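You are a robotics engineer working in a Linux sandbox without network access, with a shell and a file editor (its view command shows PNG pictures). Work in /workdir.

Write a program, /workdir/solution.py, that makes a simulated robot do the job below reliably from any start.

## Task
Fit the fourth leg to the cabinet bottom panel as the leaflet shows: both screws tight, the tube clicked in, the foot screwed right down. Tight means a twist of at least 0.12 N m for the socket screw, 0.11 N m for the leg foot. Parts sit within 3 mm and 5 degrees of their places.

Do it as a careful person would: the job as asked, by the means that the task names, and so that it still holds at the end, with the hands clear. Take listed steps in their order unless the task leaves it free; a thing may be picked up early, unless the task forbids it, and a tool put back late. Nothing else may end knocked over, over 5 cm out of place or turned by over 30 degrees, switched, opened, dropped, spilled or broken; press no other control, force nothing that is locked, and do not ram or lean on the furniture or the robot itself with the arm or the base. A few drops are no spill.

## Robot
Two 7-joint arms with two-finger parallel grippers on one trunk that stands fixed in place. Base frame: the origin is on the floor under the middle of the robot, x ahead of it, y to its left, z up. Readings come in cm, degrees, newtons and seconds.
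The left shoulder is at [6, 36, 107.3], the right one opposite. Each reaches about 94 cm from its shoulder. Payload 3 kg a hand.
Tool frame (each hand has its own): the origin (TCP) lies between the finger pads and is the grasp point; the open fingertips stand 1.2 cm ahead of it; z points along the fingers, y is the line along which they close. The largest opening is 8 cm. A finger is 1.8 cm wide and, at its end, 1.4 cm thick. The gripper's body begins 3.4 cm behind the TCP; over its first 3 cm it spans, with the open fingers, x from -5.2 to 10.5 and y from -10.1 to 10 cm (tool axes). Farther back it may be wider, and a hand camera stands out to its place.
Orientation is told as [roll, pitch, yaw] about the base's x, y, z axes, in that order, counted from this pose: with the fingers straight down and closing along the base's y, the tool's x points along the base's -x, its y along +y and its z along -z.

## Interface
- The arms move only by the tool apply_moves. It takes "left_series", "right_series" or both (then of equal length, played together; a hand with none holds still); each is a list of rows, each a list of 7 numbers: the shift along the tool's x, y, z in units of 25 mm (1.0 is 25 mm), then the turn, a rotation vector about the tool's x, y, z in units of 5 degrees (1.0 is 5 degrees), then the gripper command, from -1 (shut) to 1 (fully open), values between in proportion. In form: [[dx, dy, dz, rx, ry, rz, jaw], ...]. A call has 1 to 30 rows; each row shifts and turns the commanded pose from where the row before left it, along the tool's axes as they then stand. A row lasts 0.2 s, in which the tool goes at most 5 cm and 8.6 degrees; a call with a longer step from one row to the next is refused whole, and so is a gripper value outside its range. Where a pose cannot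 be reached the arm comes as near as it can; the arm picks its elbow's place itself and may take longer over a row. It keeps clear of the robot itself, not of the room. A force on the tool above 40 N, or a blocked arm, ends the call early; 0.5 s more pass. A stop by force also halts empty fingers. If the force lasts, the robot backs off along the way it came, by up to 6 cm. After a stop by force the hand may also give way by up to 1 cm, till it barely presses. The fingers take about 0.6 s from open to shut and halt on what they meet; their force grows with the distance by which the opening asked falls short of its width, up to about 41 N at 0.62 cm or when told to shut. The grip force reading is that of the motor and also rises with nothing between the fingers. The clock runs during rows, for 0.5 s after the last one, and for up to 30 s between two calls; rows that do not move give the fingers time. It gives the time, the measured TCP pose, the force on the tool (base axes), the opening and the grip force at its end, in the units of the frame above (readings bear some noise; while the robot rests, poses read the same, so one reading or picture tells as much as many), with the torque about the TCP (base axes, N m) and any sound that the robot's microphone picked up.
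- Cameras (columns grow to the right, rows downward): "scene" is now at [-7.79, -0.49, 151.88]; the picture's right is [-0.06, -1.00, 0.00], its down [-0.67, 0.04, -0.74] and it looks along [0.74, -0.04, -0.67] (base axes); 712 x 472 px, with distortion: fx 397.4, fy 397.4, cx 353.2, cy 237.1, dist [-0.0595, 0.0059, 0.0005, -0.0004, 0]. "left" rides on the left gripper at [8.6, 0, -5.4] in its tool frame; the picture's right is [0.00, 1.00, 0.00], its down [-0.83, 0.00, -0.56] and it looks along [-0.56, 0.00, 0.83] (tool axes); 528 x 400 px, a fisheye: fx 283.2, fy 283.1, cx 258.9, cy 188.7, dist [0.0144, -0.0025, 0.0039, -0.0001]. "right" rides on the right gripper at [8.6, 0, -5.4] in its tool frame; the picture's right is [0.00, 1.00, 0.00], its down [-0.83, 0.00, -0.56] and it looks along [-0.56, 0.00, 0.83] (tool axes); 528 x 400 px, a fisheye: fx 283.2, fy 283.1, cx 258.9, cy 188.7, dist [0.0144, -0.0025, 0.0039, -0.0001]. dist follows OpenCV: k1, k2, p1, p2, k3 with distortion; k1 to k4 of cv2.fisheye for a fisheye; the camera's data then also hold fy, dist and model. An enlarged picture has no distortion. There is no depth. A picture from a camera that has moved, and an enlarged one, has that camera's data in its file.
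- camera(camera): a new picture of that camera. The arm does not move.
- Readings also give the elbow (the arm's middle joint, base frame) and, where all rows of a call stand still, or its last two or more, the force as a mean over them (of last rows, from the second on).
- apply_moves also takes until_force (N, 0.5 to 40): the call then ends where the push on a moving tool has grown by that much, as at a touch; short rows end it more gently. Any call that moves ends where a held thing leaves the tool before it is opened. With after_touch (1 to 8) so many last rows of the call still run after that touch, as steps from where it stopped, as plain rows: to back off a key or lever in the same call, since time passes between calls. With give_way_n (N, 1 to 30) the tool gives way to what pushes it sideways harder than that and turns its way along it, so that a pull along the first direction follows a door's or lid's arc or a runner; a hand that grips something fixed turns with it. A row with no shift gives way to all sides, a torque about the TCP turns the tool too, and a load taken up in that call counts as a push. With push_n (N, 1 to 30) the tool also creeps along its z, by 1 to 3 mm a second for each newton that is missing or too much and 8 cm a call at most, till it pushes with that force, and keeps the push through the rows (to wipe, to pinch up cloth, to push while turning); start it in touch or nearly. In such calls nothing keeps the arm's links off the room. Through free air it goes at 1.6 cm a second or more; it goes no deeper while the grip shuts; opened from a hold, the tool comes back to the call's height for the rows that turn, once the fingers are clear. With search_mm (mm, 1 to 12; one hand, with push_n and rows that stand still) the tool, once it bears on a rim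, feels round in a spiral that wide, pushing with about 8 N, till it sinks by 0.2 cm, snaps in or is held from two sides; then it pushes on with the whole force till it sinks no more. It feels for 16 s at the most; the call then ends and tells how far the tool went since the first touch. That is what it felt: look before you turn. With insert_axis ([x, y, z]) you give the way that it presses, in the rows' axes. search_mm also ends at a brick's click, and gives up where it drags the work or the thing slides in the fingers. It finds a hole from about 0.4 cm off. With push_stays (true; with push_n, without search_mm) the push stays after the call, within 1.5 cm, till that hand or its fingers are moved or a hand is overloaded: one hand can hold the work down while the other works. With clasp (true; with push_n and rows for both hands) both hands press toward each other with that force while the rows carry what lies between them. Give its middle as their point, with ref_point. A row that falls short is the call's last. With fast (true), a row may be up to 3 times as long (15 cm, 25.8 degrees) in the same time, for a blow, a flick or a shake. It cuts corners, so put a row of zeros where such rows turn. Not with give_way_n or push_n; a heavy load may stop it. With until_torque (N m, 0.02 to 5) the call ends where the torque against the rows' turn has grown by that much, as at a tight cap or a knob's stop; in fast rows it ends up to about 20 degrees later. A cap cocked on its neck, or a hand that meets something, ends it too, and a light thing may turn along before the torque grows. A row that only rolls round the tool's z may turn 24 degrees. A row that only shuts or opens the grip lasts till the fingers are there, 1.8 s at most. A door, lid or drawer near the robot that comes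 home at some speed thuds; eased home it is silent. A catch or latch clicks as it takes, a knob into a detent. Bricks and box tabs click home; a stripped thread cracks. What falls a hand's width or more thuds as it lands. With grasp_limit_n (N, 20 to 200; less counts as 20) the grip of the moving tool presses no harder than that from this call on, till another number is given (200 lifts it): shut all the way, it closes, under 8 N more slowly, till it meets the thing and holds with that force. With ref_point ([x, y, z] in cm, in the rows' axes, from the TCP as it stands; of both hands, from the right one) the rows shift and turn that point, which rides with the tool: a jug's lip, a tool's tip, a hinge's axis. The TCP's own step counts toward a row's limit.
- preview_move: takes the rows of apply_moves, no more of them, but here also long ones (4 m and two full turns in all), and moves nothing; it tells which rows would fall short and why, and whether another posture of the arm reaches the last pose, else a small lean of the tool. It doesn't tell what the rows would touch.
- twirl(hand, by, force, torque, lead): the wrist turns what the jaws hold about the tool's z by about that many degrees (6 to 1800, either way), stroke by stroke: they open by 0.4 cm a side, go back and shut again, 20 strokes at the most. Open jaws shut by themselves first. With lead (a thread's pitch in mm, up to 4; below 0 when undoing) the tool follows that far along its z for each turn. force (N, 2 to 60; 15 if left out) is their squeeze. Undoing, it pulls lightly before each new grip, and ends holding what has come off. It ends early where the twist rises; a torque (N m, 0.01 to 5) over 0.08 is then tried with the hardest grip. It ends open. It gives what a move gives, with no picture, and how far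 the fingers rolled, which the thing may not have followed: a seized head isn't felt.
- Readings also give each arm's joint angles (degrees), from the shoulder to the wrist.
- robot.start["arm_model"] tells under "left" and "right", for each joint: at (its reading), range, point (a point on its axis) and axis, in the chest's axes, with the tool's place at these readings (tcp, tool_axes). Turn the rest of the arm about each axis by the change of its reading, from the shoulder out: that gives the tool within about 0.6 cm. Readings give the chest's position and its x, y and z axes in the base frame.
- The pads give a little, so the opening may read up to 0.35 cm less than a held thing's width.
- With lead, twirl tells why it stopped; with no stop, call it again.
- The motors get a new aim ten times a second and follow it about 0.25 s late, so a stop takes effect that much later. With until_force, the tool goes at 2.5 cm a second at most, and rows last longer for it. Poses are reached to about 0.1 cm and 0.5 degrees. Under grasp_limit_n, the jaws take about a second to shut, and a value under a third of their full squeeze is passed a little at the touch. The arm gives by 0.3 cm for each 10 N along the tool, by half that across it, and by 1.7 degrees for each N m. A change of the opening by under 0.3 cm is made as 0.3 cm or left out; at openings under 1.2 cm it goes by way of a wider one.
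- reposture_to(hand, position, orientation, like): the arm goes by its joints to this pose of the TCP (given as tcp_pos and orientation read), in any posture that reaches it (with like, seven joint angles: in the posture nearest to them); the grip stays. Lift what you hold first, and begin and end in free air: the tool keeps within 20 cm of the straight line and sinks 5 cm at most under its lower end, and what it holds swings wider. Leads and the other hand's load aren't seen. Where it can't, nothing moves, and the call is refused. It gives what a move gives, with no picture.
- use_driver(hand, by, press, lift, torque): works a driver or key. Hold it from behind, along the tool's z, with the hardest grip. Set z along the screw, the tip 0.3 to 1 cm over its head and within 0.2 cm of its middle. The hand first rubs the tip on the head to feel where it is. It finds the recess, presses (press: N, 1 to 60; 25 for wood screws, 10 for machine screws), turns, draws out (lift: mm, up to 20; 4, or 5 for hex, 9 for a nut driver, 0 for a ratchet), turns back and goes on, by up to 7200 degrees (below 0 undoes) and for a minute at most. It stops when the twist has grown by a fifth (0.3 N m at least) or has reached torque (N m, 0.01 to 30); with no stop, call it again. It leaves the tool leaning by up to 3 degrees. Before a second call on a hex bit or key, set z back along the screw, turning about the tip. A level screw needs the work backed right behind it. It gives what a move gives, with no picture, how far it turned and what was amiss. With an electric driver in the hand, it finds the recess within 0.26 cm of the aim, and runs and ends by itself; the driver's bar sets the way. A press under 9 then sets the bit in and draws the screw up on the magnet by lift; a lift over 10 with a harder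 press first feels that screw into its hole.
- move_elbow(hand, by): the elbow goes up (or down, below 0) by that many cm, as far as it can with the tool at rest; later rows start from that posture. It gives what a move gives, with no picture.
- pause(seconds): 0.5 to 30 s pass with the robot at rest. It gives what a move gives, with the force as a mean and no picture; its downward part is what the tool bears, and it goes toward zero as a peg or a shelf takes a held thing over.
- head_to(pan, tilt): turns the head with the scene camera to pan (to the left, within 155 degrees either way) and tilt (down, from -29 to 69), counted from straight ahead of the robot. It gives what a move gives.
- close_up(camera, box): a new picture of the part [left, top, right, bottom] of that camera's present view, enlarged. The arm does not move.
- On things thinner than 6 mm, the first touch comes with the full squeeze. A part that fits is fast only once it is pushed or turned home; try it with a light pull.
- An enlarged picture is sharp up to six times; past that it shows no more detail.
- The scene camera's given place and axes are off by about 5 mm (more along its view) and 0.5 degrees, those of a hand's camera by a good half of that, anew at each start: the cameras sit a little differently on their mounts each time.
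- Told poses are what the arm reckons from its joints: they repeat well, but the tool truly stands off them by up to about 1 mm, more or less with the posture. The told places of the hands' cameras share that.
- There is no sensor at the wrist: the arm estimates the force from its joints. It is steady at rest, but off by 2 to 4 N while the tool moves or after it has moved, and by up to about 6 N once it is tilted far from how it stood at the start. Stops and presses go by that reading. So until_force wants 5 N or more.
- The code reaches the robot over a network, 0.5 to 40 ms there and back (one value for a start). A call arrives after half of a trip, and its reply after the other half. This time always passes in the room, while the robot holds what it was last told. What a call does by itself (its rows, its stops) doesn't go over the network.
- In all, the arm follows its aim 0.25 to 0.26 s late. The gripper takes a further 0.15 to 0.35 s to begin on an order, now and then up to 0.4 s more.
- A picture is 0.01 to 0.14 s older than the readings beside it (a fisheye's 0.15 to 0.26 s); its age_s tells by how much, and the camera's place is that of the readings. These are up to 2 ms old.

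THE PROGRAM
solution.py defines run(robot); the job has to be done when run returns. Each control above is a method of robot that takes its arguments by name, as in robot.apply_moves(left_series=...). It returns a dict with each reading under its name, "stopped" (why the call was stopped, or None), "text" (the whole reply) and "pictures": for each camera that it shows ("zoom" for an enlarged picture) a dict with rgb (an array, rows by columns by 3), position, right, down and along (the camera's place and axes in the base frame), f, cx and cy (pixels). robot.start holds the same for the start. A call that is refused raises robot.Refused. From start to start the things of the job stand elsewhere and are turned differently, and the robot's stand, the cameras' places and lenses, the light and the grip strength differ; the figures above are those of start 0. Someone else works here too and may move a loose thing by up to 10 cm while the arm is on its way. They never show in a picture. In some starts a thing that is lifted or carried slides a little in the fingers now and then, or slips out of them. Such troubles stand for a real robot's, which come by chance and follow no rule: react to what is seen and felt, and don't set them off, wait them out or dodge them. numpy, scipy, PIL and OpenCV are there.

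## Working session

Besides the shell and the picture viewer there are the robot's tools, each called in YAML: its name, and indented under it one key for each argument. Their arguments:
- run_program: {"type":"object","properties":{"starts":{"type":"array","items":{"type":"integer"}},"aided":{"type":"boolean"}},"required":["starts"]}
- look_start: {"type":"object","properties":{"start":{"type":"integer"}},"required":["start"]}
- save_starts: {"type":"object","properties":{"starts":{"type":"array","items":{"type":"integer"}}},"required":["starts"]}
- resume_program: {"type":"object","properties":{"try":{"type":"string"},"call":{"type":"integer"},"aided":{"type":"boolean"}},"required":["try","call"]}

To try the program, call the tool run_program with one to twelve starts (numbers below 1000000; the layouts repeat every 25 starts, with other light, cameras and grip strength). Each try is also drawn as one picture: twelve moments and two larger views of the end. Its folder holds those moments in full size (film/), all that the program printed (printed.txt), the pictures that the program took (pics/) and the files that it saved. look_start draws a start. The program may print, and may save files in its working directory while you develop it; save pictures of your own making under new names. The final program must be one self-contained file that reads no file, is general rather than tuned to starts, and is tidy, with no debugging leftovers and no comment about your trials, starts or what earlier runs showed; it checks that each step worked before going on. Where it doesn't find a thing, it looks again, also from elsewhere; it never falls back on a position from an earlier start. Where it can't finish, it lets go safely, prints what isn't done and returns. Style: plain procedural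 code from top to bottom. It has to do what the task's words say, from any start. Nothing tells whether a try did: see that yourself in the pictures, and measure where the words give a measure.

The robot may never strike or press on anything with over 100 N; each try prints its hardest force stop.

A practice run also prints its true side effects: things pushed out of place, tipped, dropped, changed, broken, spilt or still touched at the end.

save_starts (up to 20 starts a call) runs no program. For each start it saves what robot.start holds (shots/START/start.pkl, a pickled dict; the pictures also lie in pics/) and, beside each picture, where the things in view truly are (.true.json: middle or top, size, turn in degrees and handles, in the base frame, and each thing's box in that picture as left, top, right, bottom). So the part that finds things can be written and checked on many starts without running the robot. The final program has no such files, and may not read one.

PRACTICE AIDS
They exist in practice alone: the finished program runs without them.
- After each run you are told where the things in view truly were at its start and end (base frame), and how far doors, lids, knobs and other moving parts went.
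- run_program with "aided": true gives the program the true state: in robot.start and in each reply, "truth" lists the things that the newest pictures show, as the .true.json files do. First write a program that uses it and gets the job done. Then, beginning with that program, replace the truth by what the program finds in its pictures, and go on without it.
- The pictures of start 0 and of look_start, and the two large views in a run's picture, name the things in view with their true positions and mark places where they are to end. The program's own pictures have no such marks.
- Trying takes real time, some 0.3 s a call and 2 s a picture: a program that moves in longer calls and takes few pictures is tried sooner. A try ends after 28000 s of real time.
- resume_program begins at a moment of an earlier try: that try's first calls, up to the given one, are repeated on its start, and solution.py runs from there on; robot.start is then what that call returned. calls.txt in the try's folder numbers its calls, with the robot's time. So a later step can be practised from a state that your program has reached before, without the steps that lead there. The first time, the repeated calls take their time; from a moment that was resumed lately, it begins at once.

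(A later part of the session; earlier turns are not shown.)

```bash
cd /workdir; cat src/d_looking.py
```

```text
# ---------------------------------------------------------------- looking

LENSES = {}                                   # a full picture of each camera
MOUNTS = {}                                   # the told pose of each hand camera in its tool frame
FAULTS = {'scene': LEVEL, 'left': LEVEL, 'right': LEVEL}  # each camera's true pose, seen from its told one


def around(points, margin):
    """The corners of boxes about the points."""
    corners = np.array(list(itertools.product((-1, 1), repeat=3))) * margin
    return (np.atleast_2d(points)[:, None] + corners).reshape(-1, 3)


def look(camera, points):
    """An enlarged picture that shows the points, with the hand's own fingers and load marked as hidden."""
    lens = LENSES[camera]
    if camera == 'scene':
        local = apply(inv(camera_pose(lens) @ FAULTS[camera]), points)
        flat = local[:, :2] / local[:, 2:]
    else:
        command('pause', seconds=0.5)
        local = apply(inv(tool(camera) @ MOUNTS[camera]), points)
        side = norm(local[:, :2], axis=1, keepdims=True) + 1e-6
        flat = local[:, :2] / side * np.arctan2(side, local[:, 2:])
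    pixels = flat * lens['f'] + [lens['cx'], lens['cy']]
    size = np.array(lens['rgb'].shape[1::-1])
    low = np.clip(pixels.min(0), 0, size - 60)
    high = np.clip(pixels.max(0), low + 60, size)
    view = make_view(command('close_up', camera=camera, box=[int(edge) for edge in (*low, *high)])['pictures']['zoom'])
    if camera != 'scene':
        view['pose'][:3, 3] = (tool(camera) @ MOUNTS[camera])[:3, 3]
    view['pose'] = view['pose'] @ FAULTS[camera]
    if camera != 'scene':
        margin = int(0.12 * pixels_per_cm(view, tool(camera)[:3, 3]))
        view['fingers'] = view['hidden'] = silhouette(view, fingers(width(camera)), tool(camera) @ shift(z=-0.3), margin)
        if camera in HELD:
            name, in_hand = HELD[camera]
            view['hidden'] = view['fingers'] | silhouette(view, SHAPES[name], tool(camera) @ in_hand, margin)
    return view


def loose(names):
    """Those of the things that should be lying somewhere on the table."""
    return [name for name in names if name not in DONE and all(name != load[0] for load in HELD.values())]


def survey():
    """Find everything with the head camera. What still is where it was known to be keeps its pose."""
    for hand in SIDE:
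        park(hand)
    left, right = EDGES.get('left', 66), EDGES.get('right', -60)
    corners = [(53, min(left, 75), TABLE), (53, max(right, -65), TABLE), (95, 0, TABLE + 24)]
    view = look('scene', np.array(corners))
    evidence = table_evidence(view)
    for name in [name for name in THINGS if name in PLACES]:
        pose, share = refine_standing(view, evidence, name, PLACES[name])
        if share > 0.45 and np.abs(outline(SHAPES[name], pose) - outline(SHAPES[name], PLACES[name])).max() < 2:
            explain(view, evidence, name, pose)
        else:
            del PLACES[name]
    for names in SEARCH_ORDER:
        for name, pose in seek(view, evidence, [name for name in loose(names) if name not in PLACES]).items():
            PLACES[name] = pose
            explain(view, evidence, name, pose)


def notice(view, sought=None):
    """Correct the poses of the things that a hand camera's picture shows. Gives the names of those seen."""
    evidence = table_evidence(view)
    seen = []
    for name in [name for name in THINGS if name in PLACES]:
        known = PLACES[name]
        points = apply(known, np.vstack([part['inner'] for part in SHAPES[name] if part['colour'] != 'any']))
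        shown = in_picture(view, points).mean()
        judged = shown > 0.45 and (name == sought or name not in ('panel', 'driver'))
        if judged:
            fits = [refine_standing(view, evidence, name, known)]
            if (name in ('foot', 'tube') or name == sought and LET_GO[name] and name != 'panel') and shown > 0.9:
                other = search(view, evidence, name, possible_rests(name, middle(SHAPES[name], known), 6))
                if other[1] > 0.4:
                    fits.append(other)
            scores = [agreement(view, evidence, SHAPES[name], pose)[0] for pose, _ in fits]
            pose, share = fits[-1] if scores[-1] > 1.03 * scores[0] else fits[0]
            if share > (0.45 if name == 'tube' else 0.6):
                PLACES[name] = pose @ turn(X, 180) if name == 'tube' and pose[:3, 2] @ known[:3, 2] < 0 else pose
                seen.append(name)
        if shown > 0 and (name in seen or not judged):
            explain(view, evidence, name, PLACES[name])
    return seen, evidence


def sight(hand, name):
    """Look at the thing from where the hand is. It is trouble if it is gone or has been moved."""
    before = middle(SHAPES[name], PLACES[name])
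    view = look(hand, around(outline(SHAPES[name], PLACES[name]), [5, 5, 0]))
    seen, evidence = notice(view, name)
    if name not in seen:
        del PLACES[name]
        raise Trouble(f'the {name} is not where it was')
    if norm(middle(SHAPES[name], PLACES[name]) - before) > 4.5:
        raise Trouble(f'the {name} has been moved')
    return view, evidence


def view_poses(point, spot, yaws=range(0, 360, 15), leans=(0, -15, 15, -30, 30)):
    """Tool poses, with costs, that have the point at the given spot of the tool frame."""
    return [(abs(lean) / 8, pointing(point, yaw, lean) @ shift(*-np.array(spot, float))) for yaw in yaws for lean in leans]


def go_to_any(hand, options, ignore=()):
    """Go to the best of the poses. Gives that pose."""
    opening, load = max(OPENING[hand], width(hand)), HELD.get(hand)
    options = [(cost + detour(hand, pose), pose) for cost, pose in options]
    ranked = best_first(options, lambda pose: strain(hand, [pose], opening, load, ignore))
    for _, pose in itertools.islice(ranked, 8):
        if travel(hand, pose):
            return pose
    raise Trouble(f'the {hand} hand finds no place to go to')


def inspect(name):
    """Look down on the thing with the nearer hand's camera, which tells better how it lies."""
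    point = middle(SHAPES[name], PLACES[name])
    hand = 'right' if point[1] < 5 else 'left'
    park(OTHER[hand])
    go_to_any(hand, view_poses(point, (0, 0, 18 if name == 'driver' else 12)))
    sight(hand, name)


def ensure_known(name):
    """Find a thing whose place is not known: with the head camera, then from above with the hands' cameras."""
    if name not in PLACES:
        survey()
    for hand, y in (('right', -8), ('right', -32), ('left', 14), ('left', 42)):
        if name not in PLACES and hand not in HELD:
            park(OTHER[hand])
            spot = np.array([78, y, TABLE])
            go_to_any(hand, view_poses(spot, (-6, 0, 28), yaws=(0,), leans=(0, 15)))
            view = look(hand, around(spot, [22, 20, 0]))
            PLACES.update(seek(view, notice(view)[1], [name]))
    if name not in PLACES:
        raise Trouble(f'the {name} is not to be found')


def sight_holes():
    """Measure the seat's holes from where the left hand is. Gives the picture and the holes' pixels."""
    view = look('left', around(seat()[:3, 3], [6.5, 6.5, 0]))
    found = find_holes(view, seat())
    if not found:
        del PLACES['panel']
        raise Trouble('the holes for the socket are not where they were')
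    PLACES['panel'] = found[0] @ inv(SEAT)
    return view, found[1]


def align_head_camera():
    """Measure the seat, and shift all that the head camera has found by the error that it made there."""
    park('right')
    rough = seat()[:3, 3]
    go_to_any('left', view_poses(rough, (0, 0, 19)))
    sight_holes()
    error = shift(*seat()[:3, 3] - rough)
    PLACES.update({name: error @ pose for name, pose in PLACES.items() if name != 'panel'})
    EDGES.update(near=EDGES['near'] + error[0, 3], left=EDGES['left'] + error[1, 3], right=EDGES['right'] + error[1, 3])
    FAULTS['scene'] = inv(camera_pose(LENSES['scene'])) @ error @ camera_pose(LENSES['scene']) @ FAULTS['scene']


def calibrate_hand_camera():
    """Find how the left camera truly sits, from four views of the seat's holes."""
    park('right')
    point = seat()[:3, 3]

    def stations(yaw):
        return [pointing(point, yaw + half_turn) @ shift(*-np.array(spot))
                for half_turn, spot in ((0, (2, 4, 17)), (0, (0, 0, 5)), (-180, (0, 0, 5)), (-180, (2, 4, 17)))]

    options = [(0, stations(yaw)) for yaw in range(0, 360, 10)]
    options = [(detour('left', poses[0]), poses) for _, poses in options]
    _, poses = next(best_first(options, lambda poses: strain('left', poses, 8)), (0, []))
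    shots = []
    for pose in poses:
        go('left', pose)
        shots.append(sight_holes())
    if not shots:
        raise Trouble('the seat cannot be seen from all sides')

    def residuals(values):
        fault = shift(*values[:3]) @ turn(values[3:6])
        holes = apply(shift(*values[6:9]) @ seat() @ turn(Z, values[9]), PEG_HOLES + SCREW_HOLES)
        misses = [back_project(dict(view, pose=view['pose'] @ fault), pixels, holes[0, 2]) - holes for view, pixels in shots]
        return np.r_[np.ravel(misses) / 0.015, values[:3] / 0.3, values[3:6] / 0.4, values[8] / 0.04]

    fit = least_squares(residuals, np.zeros(10))
    if np.abs(fit.fun[:-7]).max() * 0.015 > 0.15:
        raise Trouble('the panel moved while it was measured')
    FAULTS['left'] = FAULTS['left'] @ shift(*fit.x[:3]) @ turn(fit.x[3:6])
    PLACES['panel'] = shift(*fit.x[6:9]) @ seat() @ turn(Z, fit.x[9]) @ inv(SEAT)


def sight_seat(yaws=range(0, 360, 15)):
    """Look past the left hand's load at the seat, and measure the holes or the socket there."""
    load = HELD.get('left')
    depth = max(11, outline(SHAPES[load[0]], load[1])[:, 2].max() + (TUBE_TOP + 3 if 'tube' in DONE else 6)) if load else 11
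    go_to_any('left', view_poses(seat()[:3, 3], (5, 0, depth), yaws, (0, 15)))
    if 'socket' not in DONE:
        return sight_holes()[0]
    view = look('left', around(outline(SHAPES['socket'], seat()), [1.2, 1.2, 0]))
    pose, share = fit_socket(view, seat())
    if share < 0.5:
        del PLACES['panel']
        raise Trouble('the socket is not where it was')
    PLACES['panel'] = pose @ inv(SEAT)
    return view


def fit_socket(view, expected):
    if 'tube' in DONE:
        view = dict(view, hidden=view['hidden'] | silhouette(view, leg()[2:3], expected, 12))
    return fit_outline(view, SHAPES['socket'], slid(expected), (0.5, 0.5, 5), (1.2, 0.5, 0.2, 0.1))


def show_load(margin):
    """Hold the left hand's load over the white panel. Gives a picture of its end."""
    name, in_hand = HELD['left']
    points = outline(SHAPES[name], in_hand)
    tip = np.array([0, 0, points[:, 2].max()])
    sight_line = tip - MOUNTS['left'][:3, 3]
    options = [(cost + height / 6 + norm(spot) / 8, pose)
               for spot in ((0, 0), (2, -4), (-2, -4), (3, 0), (-3, 0), (2, 4), (-2, 4)) for height in (2, 5, 9)
               for cost, pose in view_poses(apply(PLACES['panel'], (*spot, PANEL_TOP)),
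                                            tip + sight_line * height / sight_line[2], range(0, 360, 30), (0, 15))]
    go_to_any('left', options)
    view = look('left', around(apply(tool('left'), points[points[:, 2] > tip[2] - 4.5]), margin))
    view['hidden'] = view['fingers'] | silhouette(view, SHAPES['panel'][2:], PLACES['panel'], 8)
    return view


def measure_load():
    """See how the left hand's load sits in the fingers."""
    name, in_hand = HELD['left']
    view = show_load(2.0 if name == 'driver' else 0.9)
    here = tool('left')

    def posed(values):
        return here @ shift(*values[:3]) @ about(0.6 * Z, turn([*values[3:5], 0])) @ in_hand @ turn(Z, values[5])

    if name == 'driver':
        tip, contrast = find_tip(view, here @ in_hand)
        pivot = apply(here, -6 * Z)
        pose = about(pivot, swing(apply(here, in_hand[:3, 3]) - pivot, tip - pivot)) @ here @ in_hand
        shown = contrast > 0.025
    else:
        spreads = (0.05, 0.06, 0.1, 15, 5, 5) if name == 'screw' else (0.25, 0.06, 0.4, 1, 7, 7)
        pose, share = fit_outline(view, SHAPES[name], posed, spreads, (0.8, 0.4, 0.2, 0.1))
        shown = share > 0.35
        if name == 'screw':
            # Its hole sets a slightly leaning screw straight, so the hand need not make up for all of the lean.
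            lean = turn_vector(swing(pose[:3, 2], (here @ in_hand)[:3, 2]))
            pose = about(pose[:3, 3], turn(unit(lean), min(norm(lean) / 2, 2.5))) @ pose
    if not shown:
        raise Trouble(f'the {name} does not show in the fingers as it should')
    HELD['left'] = name, inv(here) @ pose


def sight_tool_block():
    """Look down on the tool block with the right camera. The driver stands in its middle."""
    park('left')
    go_to_any('right', view_poses(apply(PLACES['tool block'], 7 * Z), (-14, 0, 22), (0, 15, -15), (0, 15)))
    sight('right', 'tool block')
    block = PLACES['tool block']
    PLACES['driver'] = shift(*block[:3, 3]) @ turn(Z, wrap(heading(block[:3, 0]), 90)) @ STANCES['driver'][0]


def check_driver(hand, name):
    """Seen from the side, the driver's distance is unsure, so this only checks that it is still there."""
    known = PLACES[name]
    sight(hand, name)
    if distance(PLACES[name], known) > 2:
        raise Trouble('the driver has been moved')
    PLACES[name] = known


def screws_in_block(view, evidence):
    """The poses of the screws that stand in their block. They may lean in their holes."""
    block = PLACES['screw block']
    evidence = {'steel': np.where(silhouette(view, SHAPES['screw block'][1:], block), evidence['steel'], -0.3)}
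    shown = [rod('steel', 0.57, 0.8, 1.6)] + SHAPES['screw'][2:]
    fits = [refine(view, evidence, shown, lambda values: shift(*values[:2]) @ block @ shift(*stand)
                   @ about(0.3 * Z, turn([*values[2:], 0])), (0.06, 0.06, 12, 12), stiffness=0.01) for stand in SCREW_STANDS]
    return [pose for pose, share in fits if share > 0.5 and angle_between(pose[:3, 2], Z) < 32]


def sight_screw(hand, name):
    """Look at the screw block, and measure the screw that is nearest to the one aimed at.

    A leaning screw is noted as upright over its tip, with y along its lean: fingers that close that way set it straight.
    """
    screws = screws_in_block(*sight(hand, 'screw block'))
    if not screws:
        raise BlockEmpty('there is no screw in the block')
    pose = min(screws, key=lambda pose: distance(pose, PLACES[name]))
    height, across = (0.2, pose[:3, 2]) if angle_between(pose[:3, 2], Z) > 6.5 else (1.8, tool(hand)[:3, 1])
    PLACES[name] = shift(*apply(pose, height * Z) - height * Z) @ turn(Z, heading(across) - 90)


def sight_fallen_screw(hand, name, least=0.0):
    """Correct the fallen screw's pose. Gives False if it does not show from where the hand is."""
    point = middle(SHAPES[name], PLACES[name])
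    pose, likeness = spot_screw(look(hand, around(point, [3.5, 3.5, 0])), point, least)
    if likeness > 0.22:
        PLACES[name] = pose
    return likeness > 0.22


def find_fallen_screw():
    """Look down from all sides where a screw has left the hand or may have been knocked over, then farther off."""
    park('right')
    points = LET_GO['screw'][:-4:-1] + [PLACES['screw block'][:3, 3]]
    stations = [(point, yaw) for yaw in (-120, 60, -30, 150) for point in points]
    stations += [(points[0] + (x, y, 0), -90) for x, y in ((0, 22), (0, -22), (-16, 10), (-16, -10), (12, 10), (12, -10))]
    for point, yaw in stations:
        PLACES.pop('screw', None)
        point = np.array([*point[:2], TABLE])
        with contextlib.suppress(Trouble):
            go_to_any('left', view_poses(point, (0, 0, 20), range(yaw - 45, yaw + 46, 15), (0, 15, -15)))
            pose, likeness = spot_screw(look('left', around(point, [15, 15, 0])), point, 0.21)
            if likeness > 0.2:
                point = middle(SHAPES['screw'], pose)
                options = [(cost + depth / 3 - 6 * min(room(np.linspace(point, (aim @ MOUNTS['left'])[:3, 3], 15)[2:]), 1.2), aim)
                           for depth in (9, 14) for cost, aim in view_poses(point, (3, 0, depth))]
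                go_to_any('left', options)
                PLACES['screw'] = pose
                if sight_fallen_screw('left', 'screw', 0.01 if pose[2, 2] < -0.5 else 0):
                    LET_GO['screw'].append(point)
                    return
    raise Trouble('a screw is not to be found')


def sight_stand(stand):
    """Look past the left hand's load at a hole of the screw block. Gives the pose of a screw that stands in it."""
    mouth = apply(PLACES['screw block'], (*stand[:2], 3))
    go_to_any('left', view_poses(mouth, (6, 0, 9), leans=(0, 15)))
    spots = [centre for centre, _ in round_spots(look('left', around(mouth, [2, 2, 0])), mouth) if norm(centre - mouth) < 1.5]
    if not spots:
        raise Trouble('the screw block is not where it was')
    return shift(*spots[0][:2], TABLE + stand[2])


def end_views(hand):
    """Tool poses, with costs, from which the camera has a free view of an end of the tube."""
    ends = [end for end in (PLACES['tube'], PLACES['tube'] @ turn(X, 180)) if end[2, 2] > -0.5]
    for end, azimuth, elevation, yaw in itertools.product(ends, (0, -25, 25), (40, 55, 68), range(0, 360, 30)):
        point = apply(end, [0, 0, TUBE_LENGTH / 2])
        bearing = heading(end[:3, 2] if end[2, 2] < 0.5 else SHOULDER[hand] - point) + azimuth
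        way = (turn(Z, bearing) @ turn(Y, -elevation))[:3, 0]
        upright = pointing(point, yaw)
        aim = swing((upright @ MOUNTS[hand] @ turn(X, 10))[:3, 2], -way) @ upright
        aim[:3, 3] += point + 15 * way - (aim @ MOUNTS[hand])[:3, 3]
        if room(point + np.outer(range(2, 15), way), ['tube']) > 1.8:
            yield abs(azimuth) / 20 + elevation / 8 + angle_between(aim[:3, 2], -Z) / 20, aim


def face_tube():
    """Look at one end of the tube, and turn its known pose so that z points to the countersunk end."""
    for _ in range(3):
        axis = PLACES['tube'][:3, 2]
        hand = 'right' if PLACES['tube'][1, 3] < 10 else 'left'
        park(OTHER[hand])
        go_to_any(hand, list(end_views(hand)))
        sight(hand, 'tube')
        if abs(PLACES['tube'][:3, 2] @ axis) > 0.9:
            break
    else:
        raise Trouble('the tube does not lie as it seemed')
    eye = (tool(hand) @ MOUNTS[hand])[:3, 3]
    pose = max((PLACES['tube'], PLACES['tube'] @ turn(X, 180)), key=lambda pose: pose[:3, 2] @ (eye - pose[:3, 3]))
    end = pose @ shift(z=TUBE_LENGTH / 2)
    view = look(hand, around(end[:3, 3], 1.9))
    countersunk = fit_tube_end(view, end, COUNTERSUNK_END) > fit_tube_end(view, end, CHAMFERED_END) - 0.06
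    PLACES['tube'] = pose if countersunk else pose @ turn(X, 180)
```

```bash
cd /workdir; cat src/e_handling.py
```

```text
# ---------------------------------------------------------------- handling

ALL_ROUND = range(0, 360, 15)
LEANS = (0, 15, -15, 30, -30, 45, -45)
# Heights and rolls of the tool with which a block can be lifted, and those with which it can only be slid.
FIRM, SHALLOW = [(2.3, 0), (2.3, 7), (2.7, 0), (2.7, 7)], [(3.2, 0), (3.2, 7), (2.3, 14), (2.7, 14), (3.0, 10)]
# For each thing: the opening to come with, and the widths that the fingers may then find.
GRIPS = {'panel': (7.4, 5.05), 'driver': (8.0, 4.2), 'screw block': (6.2, 4.95), 'parts block': (7.4, 5.95),
         'screwdriver': (5.6, 3.0), 'socket': (6.8, 4.1), 'screw': (3.1, 0.95, 0.65, 2.05), 'tube': (5.2, 3.3),
         'foot': (7.4, 5.05, 2.05)}
# Each thing that fits the left hand from above is gripped at this height in its own frame.
GRIP_HEIGHT = {'socket': 2.0, 'screw': SCREW_LENGTH + 0.4, 'tube': TUBE_LENGTH / 2 - 1.7, 'foot': FOOT_HEIGHT - 0.2}


def grasps(hands, position, leans=(0,), yaws=ALL_ROUND, rolls=(0,), back=0.0):
    """Ways to grip a thing, as cost, hand and tool pose in the thing's frame. The first lean is the best."""
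    return [(abs(abs(lean) - abs(leans[0])) / 8 + abs(roll) / 2, hand, pointing(position, yaw, lean, roll) @ shift(z=-back))
            for hand in hands for yaw in yaws for lean in leans for roll in rolls]


def from_above(name, leans=(0,)):
    return grasps(['left'], (0, 0, GRIP_HEIGHT[name]), leans)


def side_grasps(hands, z, leans):
    """Ways to grip a rod across its axis, at that height in its own frame."""
    leans = [side * lean for lean in leans for side in (-1, 1)]
    return [(cost + 3 * back, hand, grasp) for back in (0.2, 0.5, 0.8)
            for cost, hand, grasp in grasps(hands, (0, 0, z), leans, np.arange(0, 360, 7.5), back=back)]


def block_grasps(ways, farthest=3.6):
    """Ways to grip a block across its width, for each height and roll of the tool."""
    return [(cost + abs(x) / 2 + 3 * (z - 2.3), hand, grasp) for x in {0, -3.6, 3.6, -farthest, farthest} for z, roll in ways
            for cost, hand, grasp in grasps(SIDE, (x, 0, z), LEANS, (0, 180), {roll, -roll})]


def pinches(hands, spots, yaws, leans):
    """Ways to pinch a lying screw with the very fingertips. The spots have a cost and a place over the ground."""
    return [(cost + abs(wrap(yaw, 90)) / 10, hand,
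             inv(STANCES['screw'][0]) @ pointing((x, y, 0.55), yaw, lean) @ shift(-lean / 110, 0, -0.88))
            for hand in hands for cost, x, y in spots for yaw in yaws for lean in leans]


def stud_grasps(hands, leans):
    """Ways to grip the foot by its stud."""
    return [(cost, hand, DOWN @ grasp) for cost, hand, grasp in grasps(hands, (0, 0, -0.5), leans, back=0.1)]


def skewed_grasps(stance, spots):
    """Ways to grip a rod that lies in this stance askew and from afar, as a last resort. The fingers then turn it square."""
    yaws = [way + side * skew for way in (0, 180) for side in (-1, 1) for skew in (25, 35, 45)]
    return [(cost + 12 + 8 * abs(grasp[0, 1]), hand, inv(stance) @ grasp) for spot in spots
            for cost, hand, grasp in grasps(SIDE, spot, (-38, -45, -52), yaws, back=0.5)]


def askew(name, grasp):
    return name in ('tube', 'driver') and abs(grasp[2, 1]) > 0.3


def carrying_grasps(name):
    """Ways to grip a thing in order to stand it somewhere else."""
    if name == 'screw':
        leans = (0, 12, 25, -20, -40)
        across = pinches(SIDE, [(0, 0.58, 0), (1, -0.3, 0), (2, 1.2, 0), (3, -1, 0)],
                         [yaw for yaw in ALL_ROUND if abs(wrap(yaw, 180)) <= 30], leans)
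        by_the_ends = pinches(SIDE, [(4, -0.14, 0), (8, -0.14, 0.55), (8, -0.14, -0.55)], (75, 90, 105, -75, -90, -105), leans)
        return across + by_the_ends
    if name.endswith('block'):
        return block_grasps(FIRM)
    if name == 'tube' and abs(PLACES[name][2, 2]) < 0.5:
        square = [option for z in (0, -2.3, 2.3) for option in side_grasps(SIDE, z, (90, 75, 105, 60, 120, 45, 135))]
        return square + skewed_grasps(STANCES[name][0], [(x, 0, 1.8) for x in (0, -1.2, 1.2, -2.3, 2.3)])
    if name == 'screwdriver':
        return side_grasps(SIDE, 0, (90, 75, 105, 60, 120))
    if name == 'driver':
        square = [option for z in (15.5, 13.5, 18.5) for option in grasps(SIDE, (-0.7, 0, z), (90, 75, 105, 120, 135), [0])
                  + grasps(SIDE, (-0.7, 0, z), (-90, -75, -105, -120, -60, -45), [180])]
        return square + skewed_grasps(STANCES[name][1], [(x, 0, 2.5) for x in (1.5, 0, 4)])
    if name == 'foot' and PLACES[name][2, 2] < -0.5:
        return stud_grasps(SIDE, LEANS)
    return grasps(SIDE, (0, 0, GRIP_HEIGHT[name]), LEANS + ((60, -60) if name == 'foot' else ()))


def holds(hand, name):
    return hand in HELD and HELD[hand][0] == name


def holder(name):
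    return next((hand for hand in SIDE if holds(hand, name)), None)


def holds_from_above(name):
    return holds('left', name) and HELD['left'][1][2, 2] < -0.9


def width_fits(hand, name):
    return any(abs(width(hand) - size) < 0.45 for size in GRIPS[name][1:])


def standoff(name):
    """How far before a grasp the hand stops to look."""
    return 6.0 if name == 'driver' else 10.0


def coming_opening(name, grasp):
    return 8.0 if askew(name, grasp) else GRIPS[name][0]


def parting_opening(name):
    return min(GRIPS[name][0], 2 * GRIPS[name][1])


def grip_strain(hand, name, pose, opening, way):
    """The strain of coming to grip the thing, or of leaving it, with the tool at the pose."""
    # At a screw, the fingertips are meant to come close to the ground.
    poses = [shift(z=0.6 * (name == 'screw')) @ pose @ shift(z=-back) for back in (0, 3, way)]
    return 6 * abs(pose[2, 1]) + strain(hand, poses, opening, ignore=[name], needed=0.25 - 0.15 * repeats())


def ranked_goals(hand, name, grasp, goals):
    """The goals, which are (cost, pose of the thing), as far as the hand can take the thing there."""
    reached = stretch(hand, np.array([goal for _, goal in goals]).reshape(-1, 4, 4) @ grasp) <= REACH
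    return best_first(itertools.compress(goals, reached),
                      lambda goal: grip_strain(hand, name, goal @ grasp, parting_opening(name), 0.6 * standoff(name)))


def ranked_grasps(name, pose, options, goals=None):
    """The grasps that are possible with the thing at the pose and, if there are goals, at one of these."""
    def penalty(option):
        hand, grasp = option
        cost = grip_strain(hand, name, pose @ grasp, coming_opening(name, grasp), standoff(name))
        if goals is not None and cost < np.inf:
            cost += next(ranked_goals(hand, name, grasp, goals), [np.inf])[0]
        return cost

    options = [option for option in options if (pose @ option[2])[2, 2] < -0.45]
    return best_first([(cost + detour(hand, pose @ grasp @ shift(z=-standoff(name))), (hand, grasp))
                       for cost, hand, grasp in options], penalty)


def grip(hand, name, pose, back):
    """Feel the way to the pose and shut the fingers there. If the thing is not there, go back again."""
    opening = OPENING[hand]
    settle(hand, pose @ shift(z=-back))
    if not move(hand, pose @ shift(z=-0.5 * (name == 'screw')), step=0.5, until_force=10) and name == 'screw':
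        move(hand, pose, step=0.07, until_force=5)
    if distance(tool(hand), pose) < 0.5:
        set_opening(hand, 0, grasp_limit_n=20 if name == 'screw' else 200)
        if width_fits(hand, name):
            return
        set_opening(hand, opening)
    move(hand, pose @ shift(z=-back - 2))
    raise Trouble(f'the {hand} hand did not get hold of the {name}')


def lift_off(hand, rise):
    """Lift the load. What can roll is at once taken away from the table's edge or far side, as far as there is room."""
    name, in_hand = HELD[hand]
    start = tool(hand)
    x = (start @ in_hand)[0, 3]
    wanted = np.clip(np.clip(x, EDGES['near'] + 11, 81) - x, -8, 8) * (name in ('foot', 'tube'))
    ways = [(wanted * share, side * wanted * share) for share in (1, 0.5) for side in (0, 0.6, -0.6)] * bool(wanted)
    for way in ways:
        poses = [shift(*np.multiply(way, share), 0.4 + (rise - 0.4) * share ** 2) @ start for share in np.linspace(0, 1, 6)]
        if strain(hand, poses[1:], width(hand), HELD[hand], needed=0.6) < np.inf:
            follow(hand, rows_along(hand, poses))
            return
    move(hand, shift(z=rise) @ start, step=1.5)


def take(name, options, goals=None, find=sight, rise=4.0):
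    """Look at the thing from close by, grip it and lift it. Gives the hand, or None if no grasp is possible."""
    options = [option for option in options if option[1] not in HELD]
    looked_from = None
    for _ in range(5):
        for _, (hand, grasp) in itertools.islice(ranked_grasps(name, PLACES[name], options, goals), 6):
            pose = PLACES[name] @ grasp
            before = pose @ shift(z=-standoff(name))
            near = looked_from == hand and distance(tool(hand), before) < 4 and turn_between(tool(hand), before) < 35
            park(OTHER[hand])
            OPENING[hand] = coming_opening(name, grasp)
            if travel(hand, before, then=[pose]):
                break
        else:
            return None
        if near or not find:
            known = PLACES.pop(name)
            grip(hand, name, pose, 3)
            squaring = swing(grasp[2, :3], grasp[2, :3] * [1, 0, 1]) if askew(name, grasp) else LEVEL
            HELD[hand] = name, squaring @ inv(grasp)
            if name not in GRIP_HEIGHT:
                HOMES.setdefault(name, known)
            if rise:
                lift_off(hand, rise)
            return hand
        find(hand, name)
        looked_from = hand
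    raise Trouble(f'the {name} does not keep its place')


def release(hand, back=6.0):
    name = lose(hand)
    set_opening(hand, min(max(parting_opening(name), width(hand) + 0.8), 8))
    move(hand, tool(hand) @ shift(z=-back), step=2)


def go_over(hand, goals, height):
    """Carry the load to that height over the best of the goals. Gives the goal, and the tool's pose for it."""
    name, in_hand = HELD[hand]
    park(OTHER[hand])
    goals = [(cost + detour(hand, goal @ inv(in_hand)), goal) for cost, goal in goals]
    for _, goal in itertools.islice(ranked_goals(hand, name, inv(in_hand), goals), 6):
        pose = goal @ inv(in_hand)
        if travel(hand, shift(z=height) @ pose, then=[pose]):
            return goal, pose
    raise Trouble(f'the {hand} hand cannot take the {name} to its place')


def set_down(hand, goals):
    name, _ = HELD[hand]
    goal, pose = go_over(hand, goals, 2.0)
    move(hand, shift(z=-1.0) @ pose, step=0.4, until_force=6)
    if tool(hand)[2, 3] > pose[2, 3] + 1.0:
        move(hand, shift(z=4) @ pose)
        raise Trouble(f'something is in the way of the {name}')
    release(hand)
    PLACES[name] = goal


def free_spots(name, turns, extra_cost, stance=None):
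    """Poses on the table, with costs, where the thing has room: its present stance or another, shifted and turned."""
    if stance is None:
        stance = shift(*-PLACES[name][:2, 3], -TABLE) @ PLACES[name]
    goals = []
    for spot in grid((EDGES['near'] + 2.6, 84), (EDGES['right'] + 3, EDGES['left'] - 3), 2.0):
        for angle in turns:
            goal = shift(*spot, TABLE) @ turn(Z, angle) @ stance
            points = apply(goal, thing_skin(name))
            if on_table(points, 1.0).all() and (extra := extra_cost(goal)) < np.inf:
                space = room(points, [name])
                if space > 0.8:
                    rolling_off = max(EDGES['near'] + 10 - spot[0], 0) / 4 * (name in ('foot', 'tube'))
                    goals.append((extra + abs(angle) / 60 + 3 * max(2.5 - space, 0) + rolling_off, goal))
    return goals


def spots_for_left(name, grip_points):
    """Free spots where the left hand can come down on all these points of the upright thing."""
    here = PLACES.get(name, LEVEL)
    stance = STANCES[name][-1 if name == 'tube' else 0]
    tilt = here[:3, 2] * [1, 1, 0]
    upright = swing(here[:3, 2], Z) @ here if norm(tilt) > 0.5 else here
    stance = turn(Z, heading(upright[:3, 0])) @ stance

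    def extra_cost(goal):
        if goal[1, 3] > max(here[1, 3], 0) + 24:
            return np.inf
        reached = max(stretch('left', pointing(point)) for point in apply(goal, grip_points)) < REACH - 1.7
        return distance(goal, here) / 20 if reached else np.inf

    def hand_room(point):
        poses = [(0, pointing(point, yaw)) for yaw in range(-180, 60, 45)]
        return next(best_first(poses, lambda pose: strain('left', [pose], GRIPS[name][0], ignore=[name])), [np.inf])[0]

    spots = free_spots(name, (0, -40, 40, -80, 80), extra_cost, stance)
    return [(cost + max(map(hand_room, apply(goal, grip_points))), goal) for cost, goal in spots]


def spots_for_screw_block():
    return spots_for_left('screw block', np.add(SCREW_STANDS, GRIP_HEIGHT['screw'] * Z))


def lift(name, goals):
    """Pick the thing up, with whichever hand can take it to one of the goals. Gives that hand, or None."""
    find = sight_fallen_screw if name == 'screw' else sight
    return holder(name) or take(name, carrying_grasps(name), goals, find)


def clear_away(name):
    """Stand a thing on the right, where it has room all round. The screw block only makes room for a fallen screw."""
    def extra_cost(goal):
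        if stretch('right', pointing(goal[:3, 3])) > REACH - 5 or middle(SHAPES[name], goal)[1] > -20:
            return np.inf
        near = room(apply(goal, around(middle(SHAPES[name]), np.ptp(outline(SHAPES[name]), axis=0) / 2 + 2)), [name])
        return 3 * (3 - near) + (-goal[0, 2] if name == 'tube' else distance(goal, PLACES[name]) / 20)

    if name == 'screw block':
        goals = [(cost, goal) for cost, goal in spots_for_screw_block() if distance(goal, PLACES['screw']) > 12]
    else:
        goals = free_spots(name, range(-180, 180, 45) if name == 'tube' else (0, -45, 45), extra_cost)
    hand = lift(name, goals)
    if hand:
        set_down(hand, goals)
    return bool(hand)


def spots_near(name, pose):
    """Poses, with costs, that are the given one or nearly, and in which the thing has room."""
    spots = [(2 * norm(way) + abs(angle) / 5, shift(*way) @ about(middle(SHAPES[name], pose), turn(Z, angle)) @ pose)
             for way in grid((-3, 3.1), (-3, 3.1), 1.0) if norm(way) < 3.2 for angle in (0, -14, 14)]
    return [(cost, spot) for cost, spot in spots
            if on_table(points := apply(spot, thing_skin(name)), 0).all() and room(points, [name]) > 0.4]


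def drag(name, options, goal, find=sight):
    """Slide the thing to the goal without lifting it. Gives False if no grasp is possible."""
    hand = take(name, options, [(0, goal)], find, rise=0)
    if hand:
        try:
            move(hand, goal @ inv(HELD[hand][1]), step=0.8)
        finally:
            if hand in HELD:
                dragged = tool(hand) @ HELD[hand][1]
                PLACES[name] = shift(*dragged[:2, 3], TABLE) @ turn(Z, heading(dragged[:3, 0]))
                release(hand)
    return bool(hand)


def ease_out(name, goals):
    """Slide a block a little, to where there is room for a firm grip."""
    def penalty(spot):
        return next(ranked_grasps(name, spot, carrying_grasps(name), goals), [np.inf])[0]

    spots = [(cost / 4, spot) for cost, spot in spots_near(name, PLACES[name]) if distance(spot, PLACES[name]) > 2.5]
    return any(drag(name, block_grasps(FIRM + SHALLOW, 4.5), spot) for _, spot in itertools.islice(best_first(spots, penalty), 4))


def grasp_cost(name, pose):
    return next(ranked_grasps(name, pose, carrying_grasps(name)), [np.inf])[0]


def push_out(name):
    """Push a hemmed-in thing with the shut fingers to where it can be gripped. Gives False if there is no such way."""
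    points = apply(PLACES[name], thing_skin(name))
    centre = np.r_[points.mean(0)[:2], points[:, 2].min() + 2.0]

    def way_cost(way):
        passed = np.vstack([points + share * way + 0.3 * Z for share in (0.3, 0.6, 1)])
        free = room(passed, [name]) > 0 and on_table(passed, 3).all()
        return grasp_cost(name, shift(*way) @ PLACES[name]) if free else np.inf

    def push_cost(push):
        hand, poses = push
        return strain(hand, poses[:2], 0) + strain(hand, poses[2:], 0, ignore=[name])

    ways = [(length / 2, length * turn(Z, bearing)[:3, 0]) for bearing in range(0, 360, 30) for length in (3, 6, 9)]
    for _, way in best_first(ways, way_cost):
        ahead, aside = (points - centre) @ unit(way), (points - centre) @ np.cross(Z, unit(way))
        behind = centre + unit(way) * (ahead[np.abs(aside) < 1.8].min() - 2)
        stops = [behind + 5 * Z, behind, behind + way / 2, behind + way + unit(way)]
        pushes = [(cost, (hand, [shift(*stop) @ pose for stop in stops]))
                  for cost, hand, pose in grasps(SIDE, (0, 0, 0), LEANS) if hand not in HELD]
        for _, (hand, poses) in itertools.islice(best_first(pushes, push_cost), 3):
            park(OTHER[hand])
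            set_opening(hand, 0)
            if travel(hand, poses[0], then=poses[1:]):
                if not move(hand, poses[1], step=0.5, until_force=8):
                    move(hand, poses[-1], step=0.5, until_force=12)
                move(hand, shift(z=5) @ tool(hand))
                del PLACES[name]
                return True
    return False


def carry(name, spots):
    """Stand the thing at the best of the goals that spots() gives. What hems it in is cleared away first."""
    goals = spots()
    hand = lift(name, goals)
    if not hand and name.endswith('block') and ease_out(name, goals):
        hand = lift(name, goals)
    others = ['screw block'] * (name == 'screw') + ['foot', 'tube'] + ['parts block'] * ('socket' in DONE)
    for other in others:
        if not hand and other != name and other in PLACES and (other == 'screw block' or other not in HOMES):
            hemmed = gaps(apply(PLACES[name], thing_skin(name)), SHAPES[other], PLACES[other]).min() < 4
            crowding = other == 'parts block' and name != 'screw' and grasp_cost(name, PLACES[name]) < np.inf
            if (hemmed or crowding) and clear_away(other):
                goals = spots()
                hand = lift(name, goals)
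    if not hand and name in ('socket', 'driver', 'tube', 'foot') and push_out(name):
        raise Trouble(f'the {name} had to be pushed into the open')
    if not hand:
        raise Trouble(f'no hand can move the {name}')
    set_down(hand, goals)


def fetch(name, options, goals=None):
    """Get the thing into the left hand. If that hand cannot take it where it is, it is brought nearer first."""
    if not holder(name):
        ensure_known(name)
        if take(name, options, goals):
            return
    carry(name, lambda: spots_for_left(name, [(0, 0, GRIP_HEIGHT[name])]))
    if not take(name, options, goals):
        raise Trouble(f'the left hand cannot take the {name}')


def lay_out(name, options, stance):
    """Lay the thing in the open, in that stance, so that one of the grasps becomes possible."""
    def spots():
        here = tool(holder(name)) if holder(name) else PLACES[name]
        goals = free_spots(name, range(-180, 180, 45), lambda goal: 0, stance)
        for spot, yaw in itertools.product(grid((-8, 9), (-8, 9), 4), range(0, 360, 45)):
            goal = PLACES['panel'] @ shift(*spot, PANEL_TOP) @ turn(Z, yaw) @ stance
            if room(apply(shift(z=3) @ goal, thing_skin(name)), [name]) > 2.8:
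                goals.append((0, goal))
        goals = [(cost + distance(goal, here) / 8, goal) for cost, goal in goals
                 if stretch(options[0][1], pointing(goal[:3, 3])) < REACH + 10]
        rated = ((cost + next(ranked_grasps(name, goal, options), [np.inf])[0], goal)
                 for cost, goal in sorted(goals, key=lambda option: option[0]))
        return list(itertools.islice((option for option in rated if option[0] < np.inf), 80))

    carry(name, spots)


def take_anyhow(name, options, stance, at_once=True):
    """Take the thing by one of the grasps. Where it lies badly for these, it is first laid in the open."""
    if not (at_once and not holder(name) and take(name, options)):
        lay_out(name, options, stance)
        if not take(name, options):
            raise Trouble(f'the {options[0][1]} hand cannot take the {name}')


def hand_over(giver, pairs):
    """Pass the load to the other hand, low and well over the table in case it falls. Gives the two tools' poses.

    Each pair has poses for the giving and the taking tool. It is shifted and turned to where there is room.
    """
    taker, (name, in_hand) = OTHER[giver], HELD[giver]
    opening = GRIPS[name][0]
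    if taker in HELD:
        raise Trouble(f'the {taker} hand is not free to take the {name}')
    options = []
    for giving, taking in pairs:
        points = outline(SHAPES[name], giving @ in_hand)
        bottom = points[points[:, 2].argmin()]
        if gaps(apply(taking, hand_skin(opening)), HAND_BODY, giving).min() > 0.5:
            for (x, y), height, angle in itertools.product(grid((64, 81), (-20, 21), 4), (3, 6, 9, 13, 18), range(-30, 31, 15)):
                motion = shift(x, y, TABLE + height) @ turn(Z, angle) @ shift(*-bottom)
                options.append((height / 2 + max(76 - x, 0) / 2 + abs(angle) / 20, (motion @ giving, motion @ taking)))

    def penalty(pair):
        if max(stretch(giver, pair[0]), stretch(taker, pair[1])) > REACH - 2:
            return np.inf
        return (strain(giver, [shift(z=-1) @ pair[0]], width(giver), HELD[giver])
                + sum(strain(hand, [shift(z=-1) @ pose @ shift(z=-back) for back in (0, 7)], opening)
                      for hand, pose in zip((giver, taker), pair)))

    for _, (giving, taking) in itertools.islice(best_first(options, penalty), 6):
        park(taker)
        OPENING[taker] = opening
        if travel(giver, giving):
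            settle(giver, giving)
            if taker == 'right':
                # Rows that tilt the hand this far forward would take its wrist round the wrong way.
                reposture(taker, pointing((62, -14, 108), 25, 52), [40, 8, -20, 135, -10, -20, 10])
            if travel(taker, taking @ shift(z=-7), then=[taking]):
                break
    else:
        raise Trouble(f'the hands find no place to pass the {name}')
    grip(taker, name, taking, 4.5)
    HELD[taker] = name, inv(taking) @ giving @ in_hand
    release(giver, 7)
    park(giver)
    return giving, taking


def pass_to_left():
    """The right hand has the tube or the foot by its lower end. The left one takes it by the upper end."""
    name, in_hand = HELD['right']
    lean = angle_between(in_hand[:3, 2], -Z) / 2
    pairs = []
    for taking in (pointing((0, 0, 0), -90, lean), pointing((0, 0, 0), 90, -lean)):
        givings = [taking @ inv(pointing((0, 0, GRIP_HEIGHT[name]), yaw)) @ inv(in_hand) for yaw in np.arange(0, 360, 7.5)]
        pairs.append((min(givings, key=lambda giving: giving[2, 2]), taking))
    hand_over('right', pairs)


def feel_for_hole(hand, force, radius_mm):
    """Press straight down and feel round in a spiral till the load sinks in."""
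    pose = tool(hand)
    follow(hand, rows_along(hand, [pose] * 2), push_n=force, search_mm=radius_mm, insert_axis=list(-pose[2, :3]))


def lower_into(goals, height, force, slack, tries=9, feel=False):
    """Lower the left hand's load from that height onto its goal, till it bears within slack of it.

    Where it lands on a rim, it is tried a little to the side, first in the way that the camera judges worst.
    """
    goal, pose = go_over('left', goals, height + 1.5)
    for x, y in ((0, 0), (1, 0), (-1, 0), (0, 1), (0, -1), (2, 0), (-2, 0), (3, 0), (-3, 0))[:tries]:
        aim = shift(*(0.09 * (x * pose[:3, 0] + y * pose[:3, 1]))[:2]) @ pose
        settle('left', shift(z=height) @ aim)
        move('left', shift(z=-0.5) @ aim, step=0.15, until_force=force)
        if feel and tool('left')[2, 3] > pose[2, 3] + slack:
            feel_for_hole('left', force, 3)
        if tool('left')[2, 3] < pose[2, 3] + slack:
            return goal
        move('left', shift(z=pose[2, 3] + height - tool('left')[2, 3]) @ tool('left'))
    raise Trouble(f'the {HELD["left"][0]} does not go in')


def any_turn(pose):
    return [(0, pose @ turn(Z, yaw)) for yaw in range(0, 360, 10)]
```

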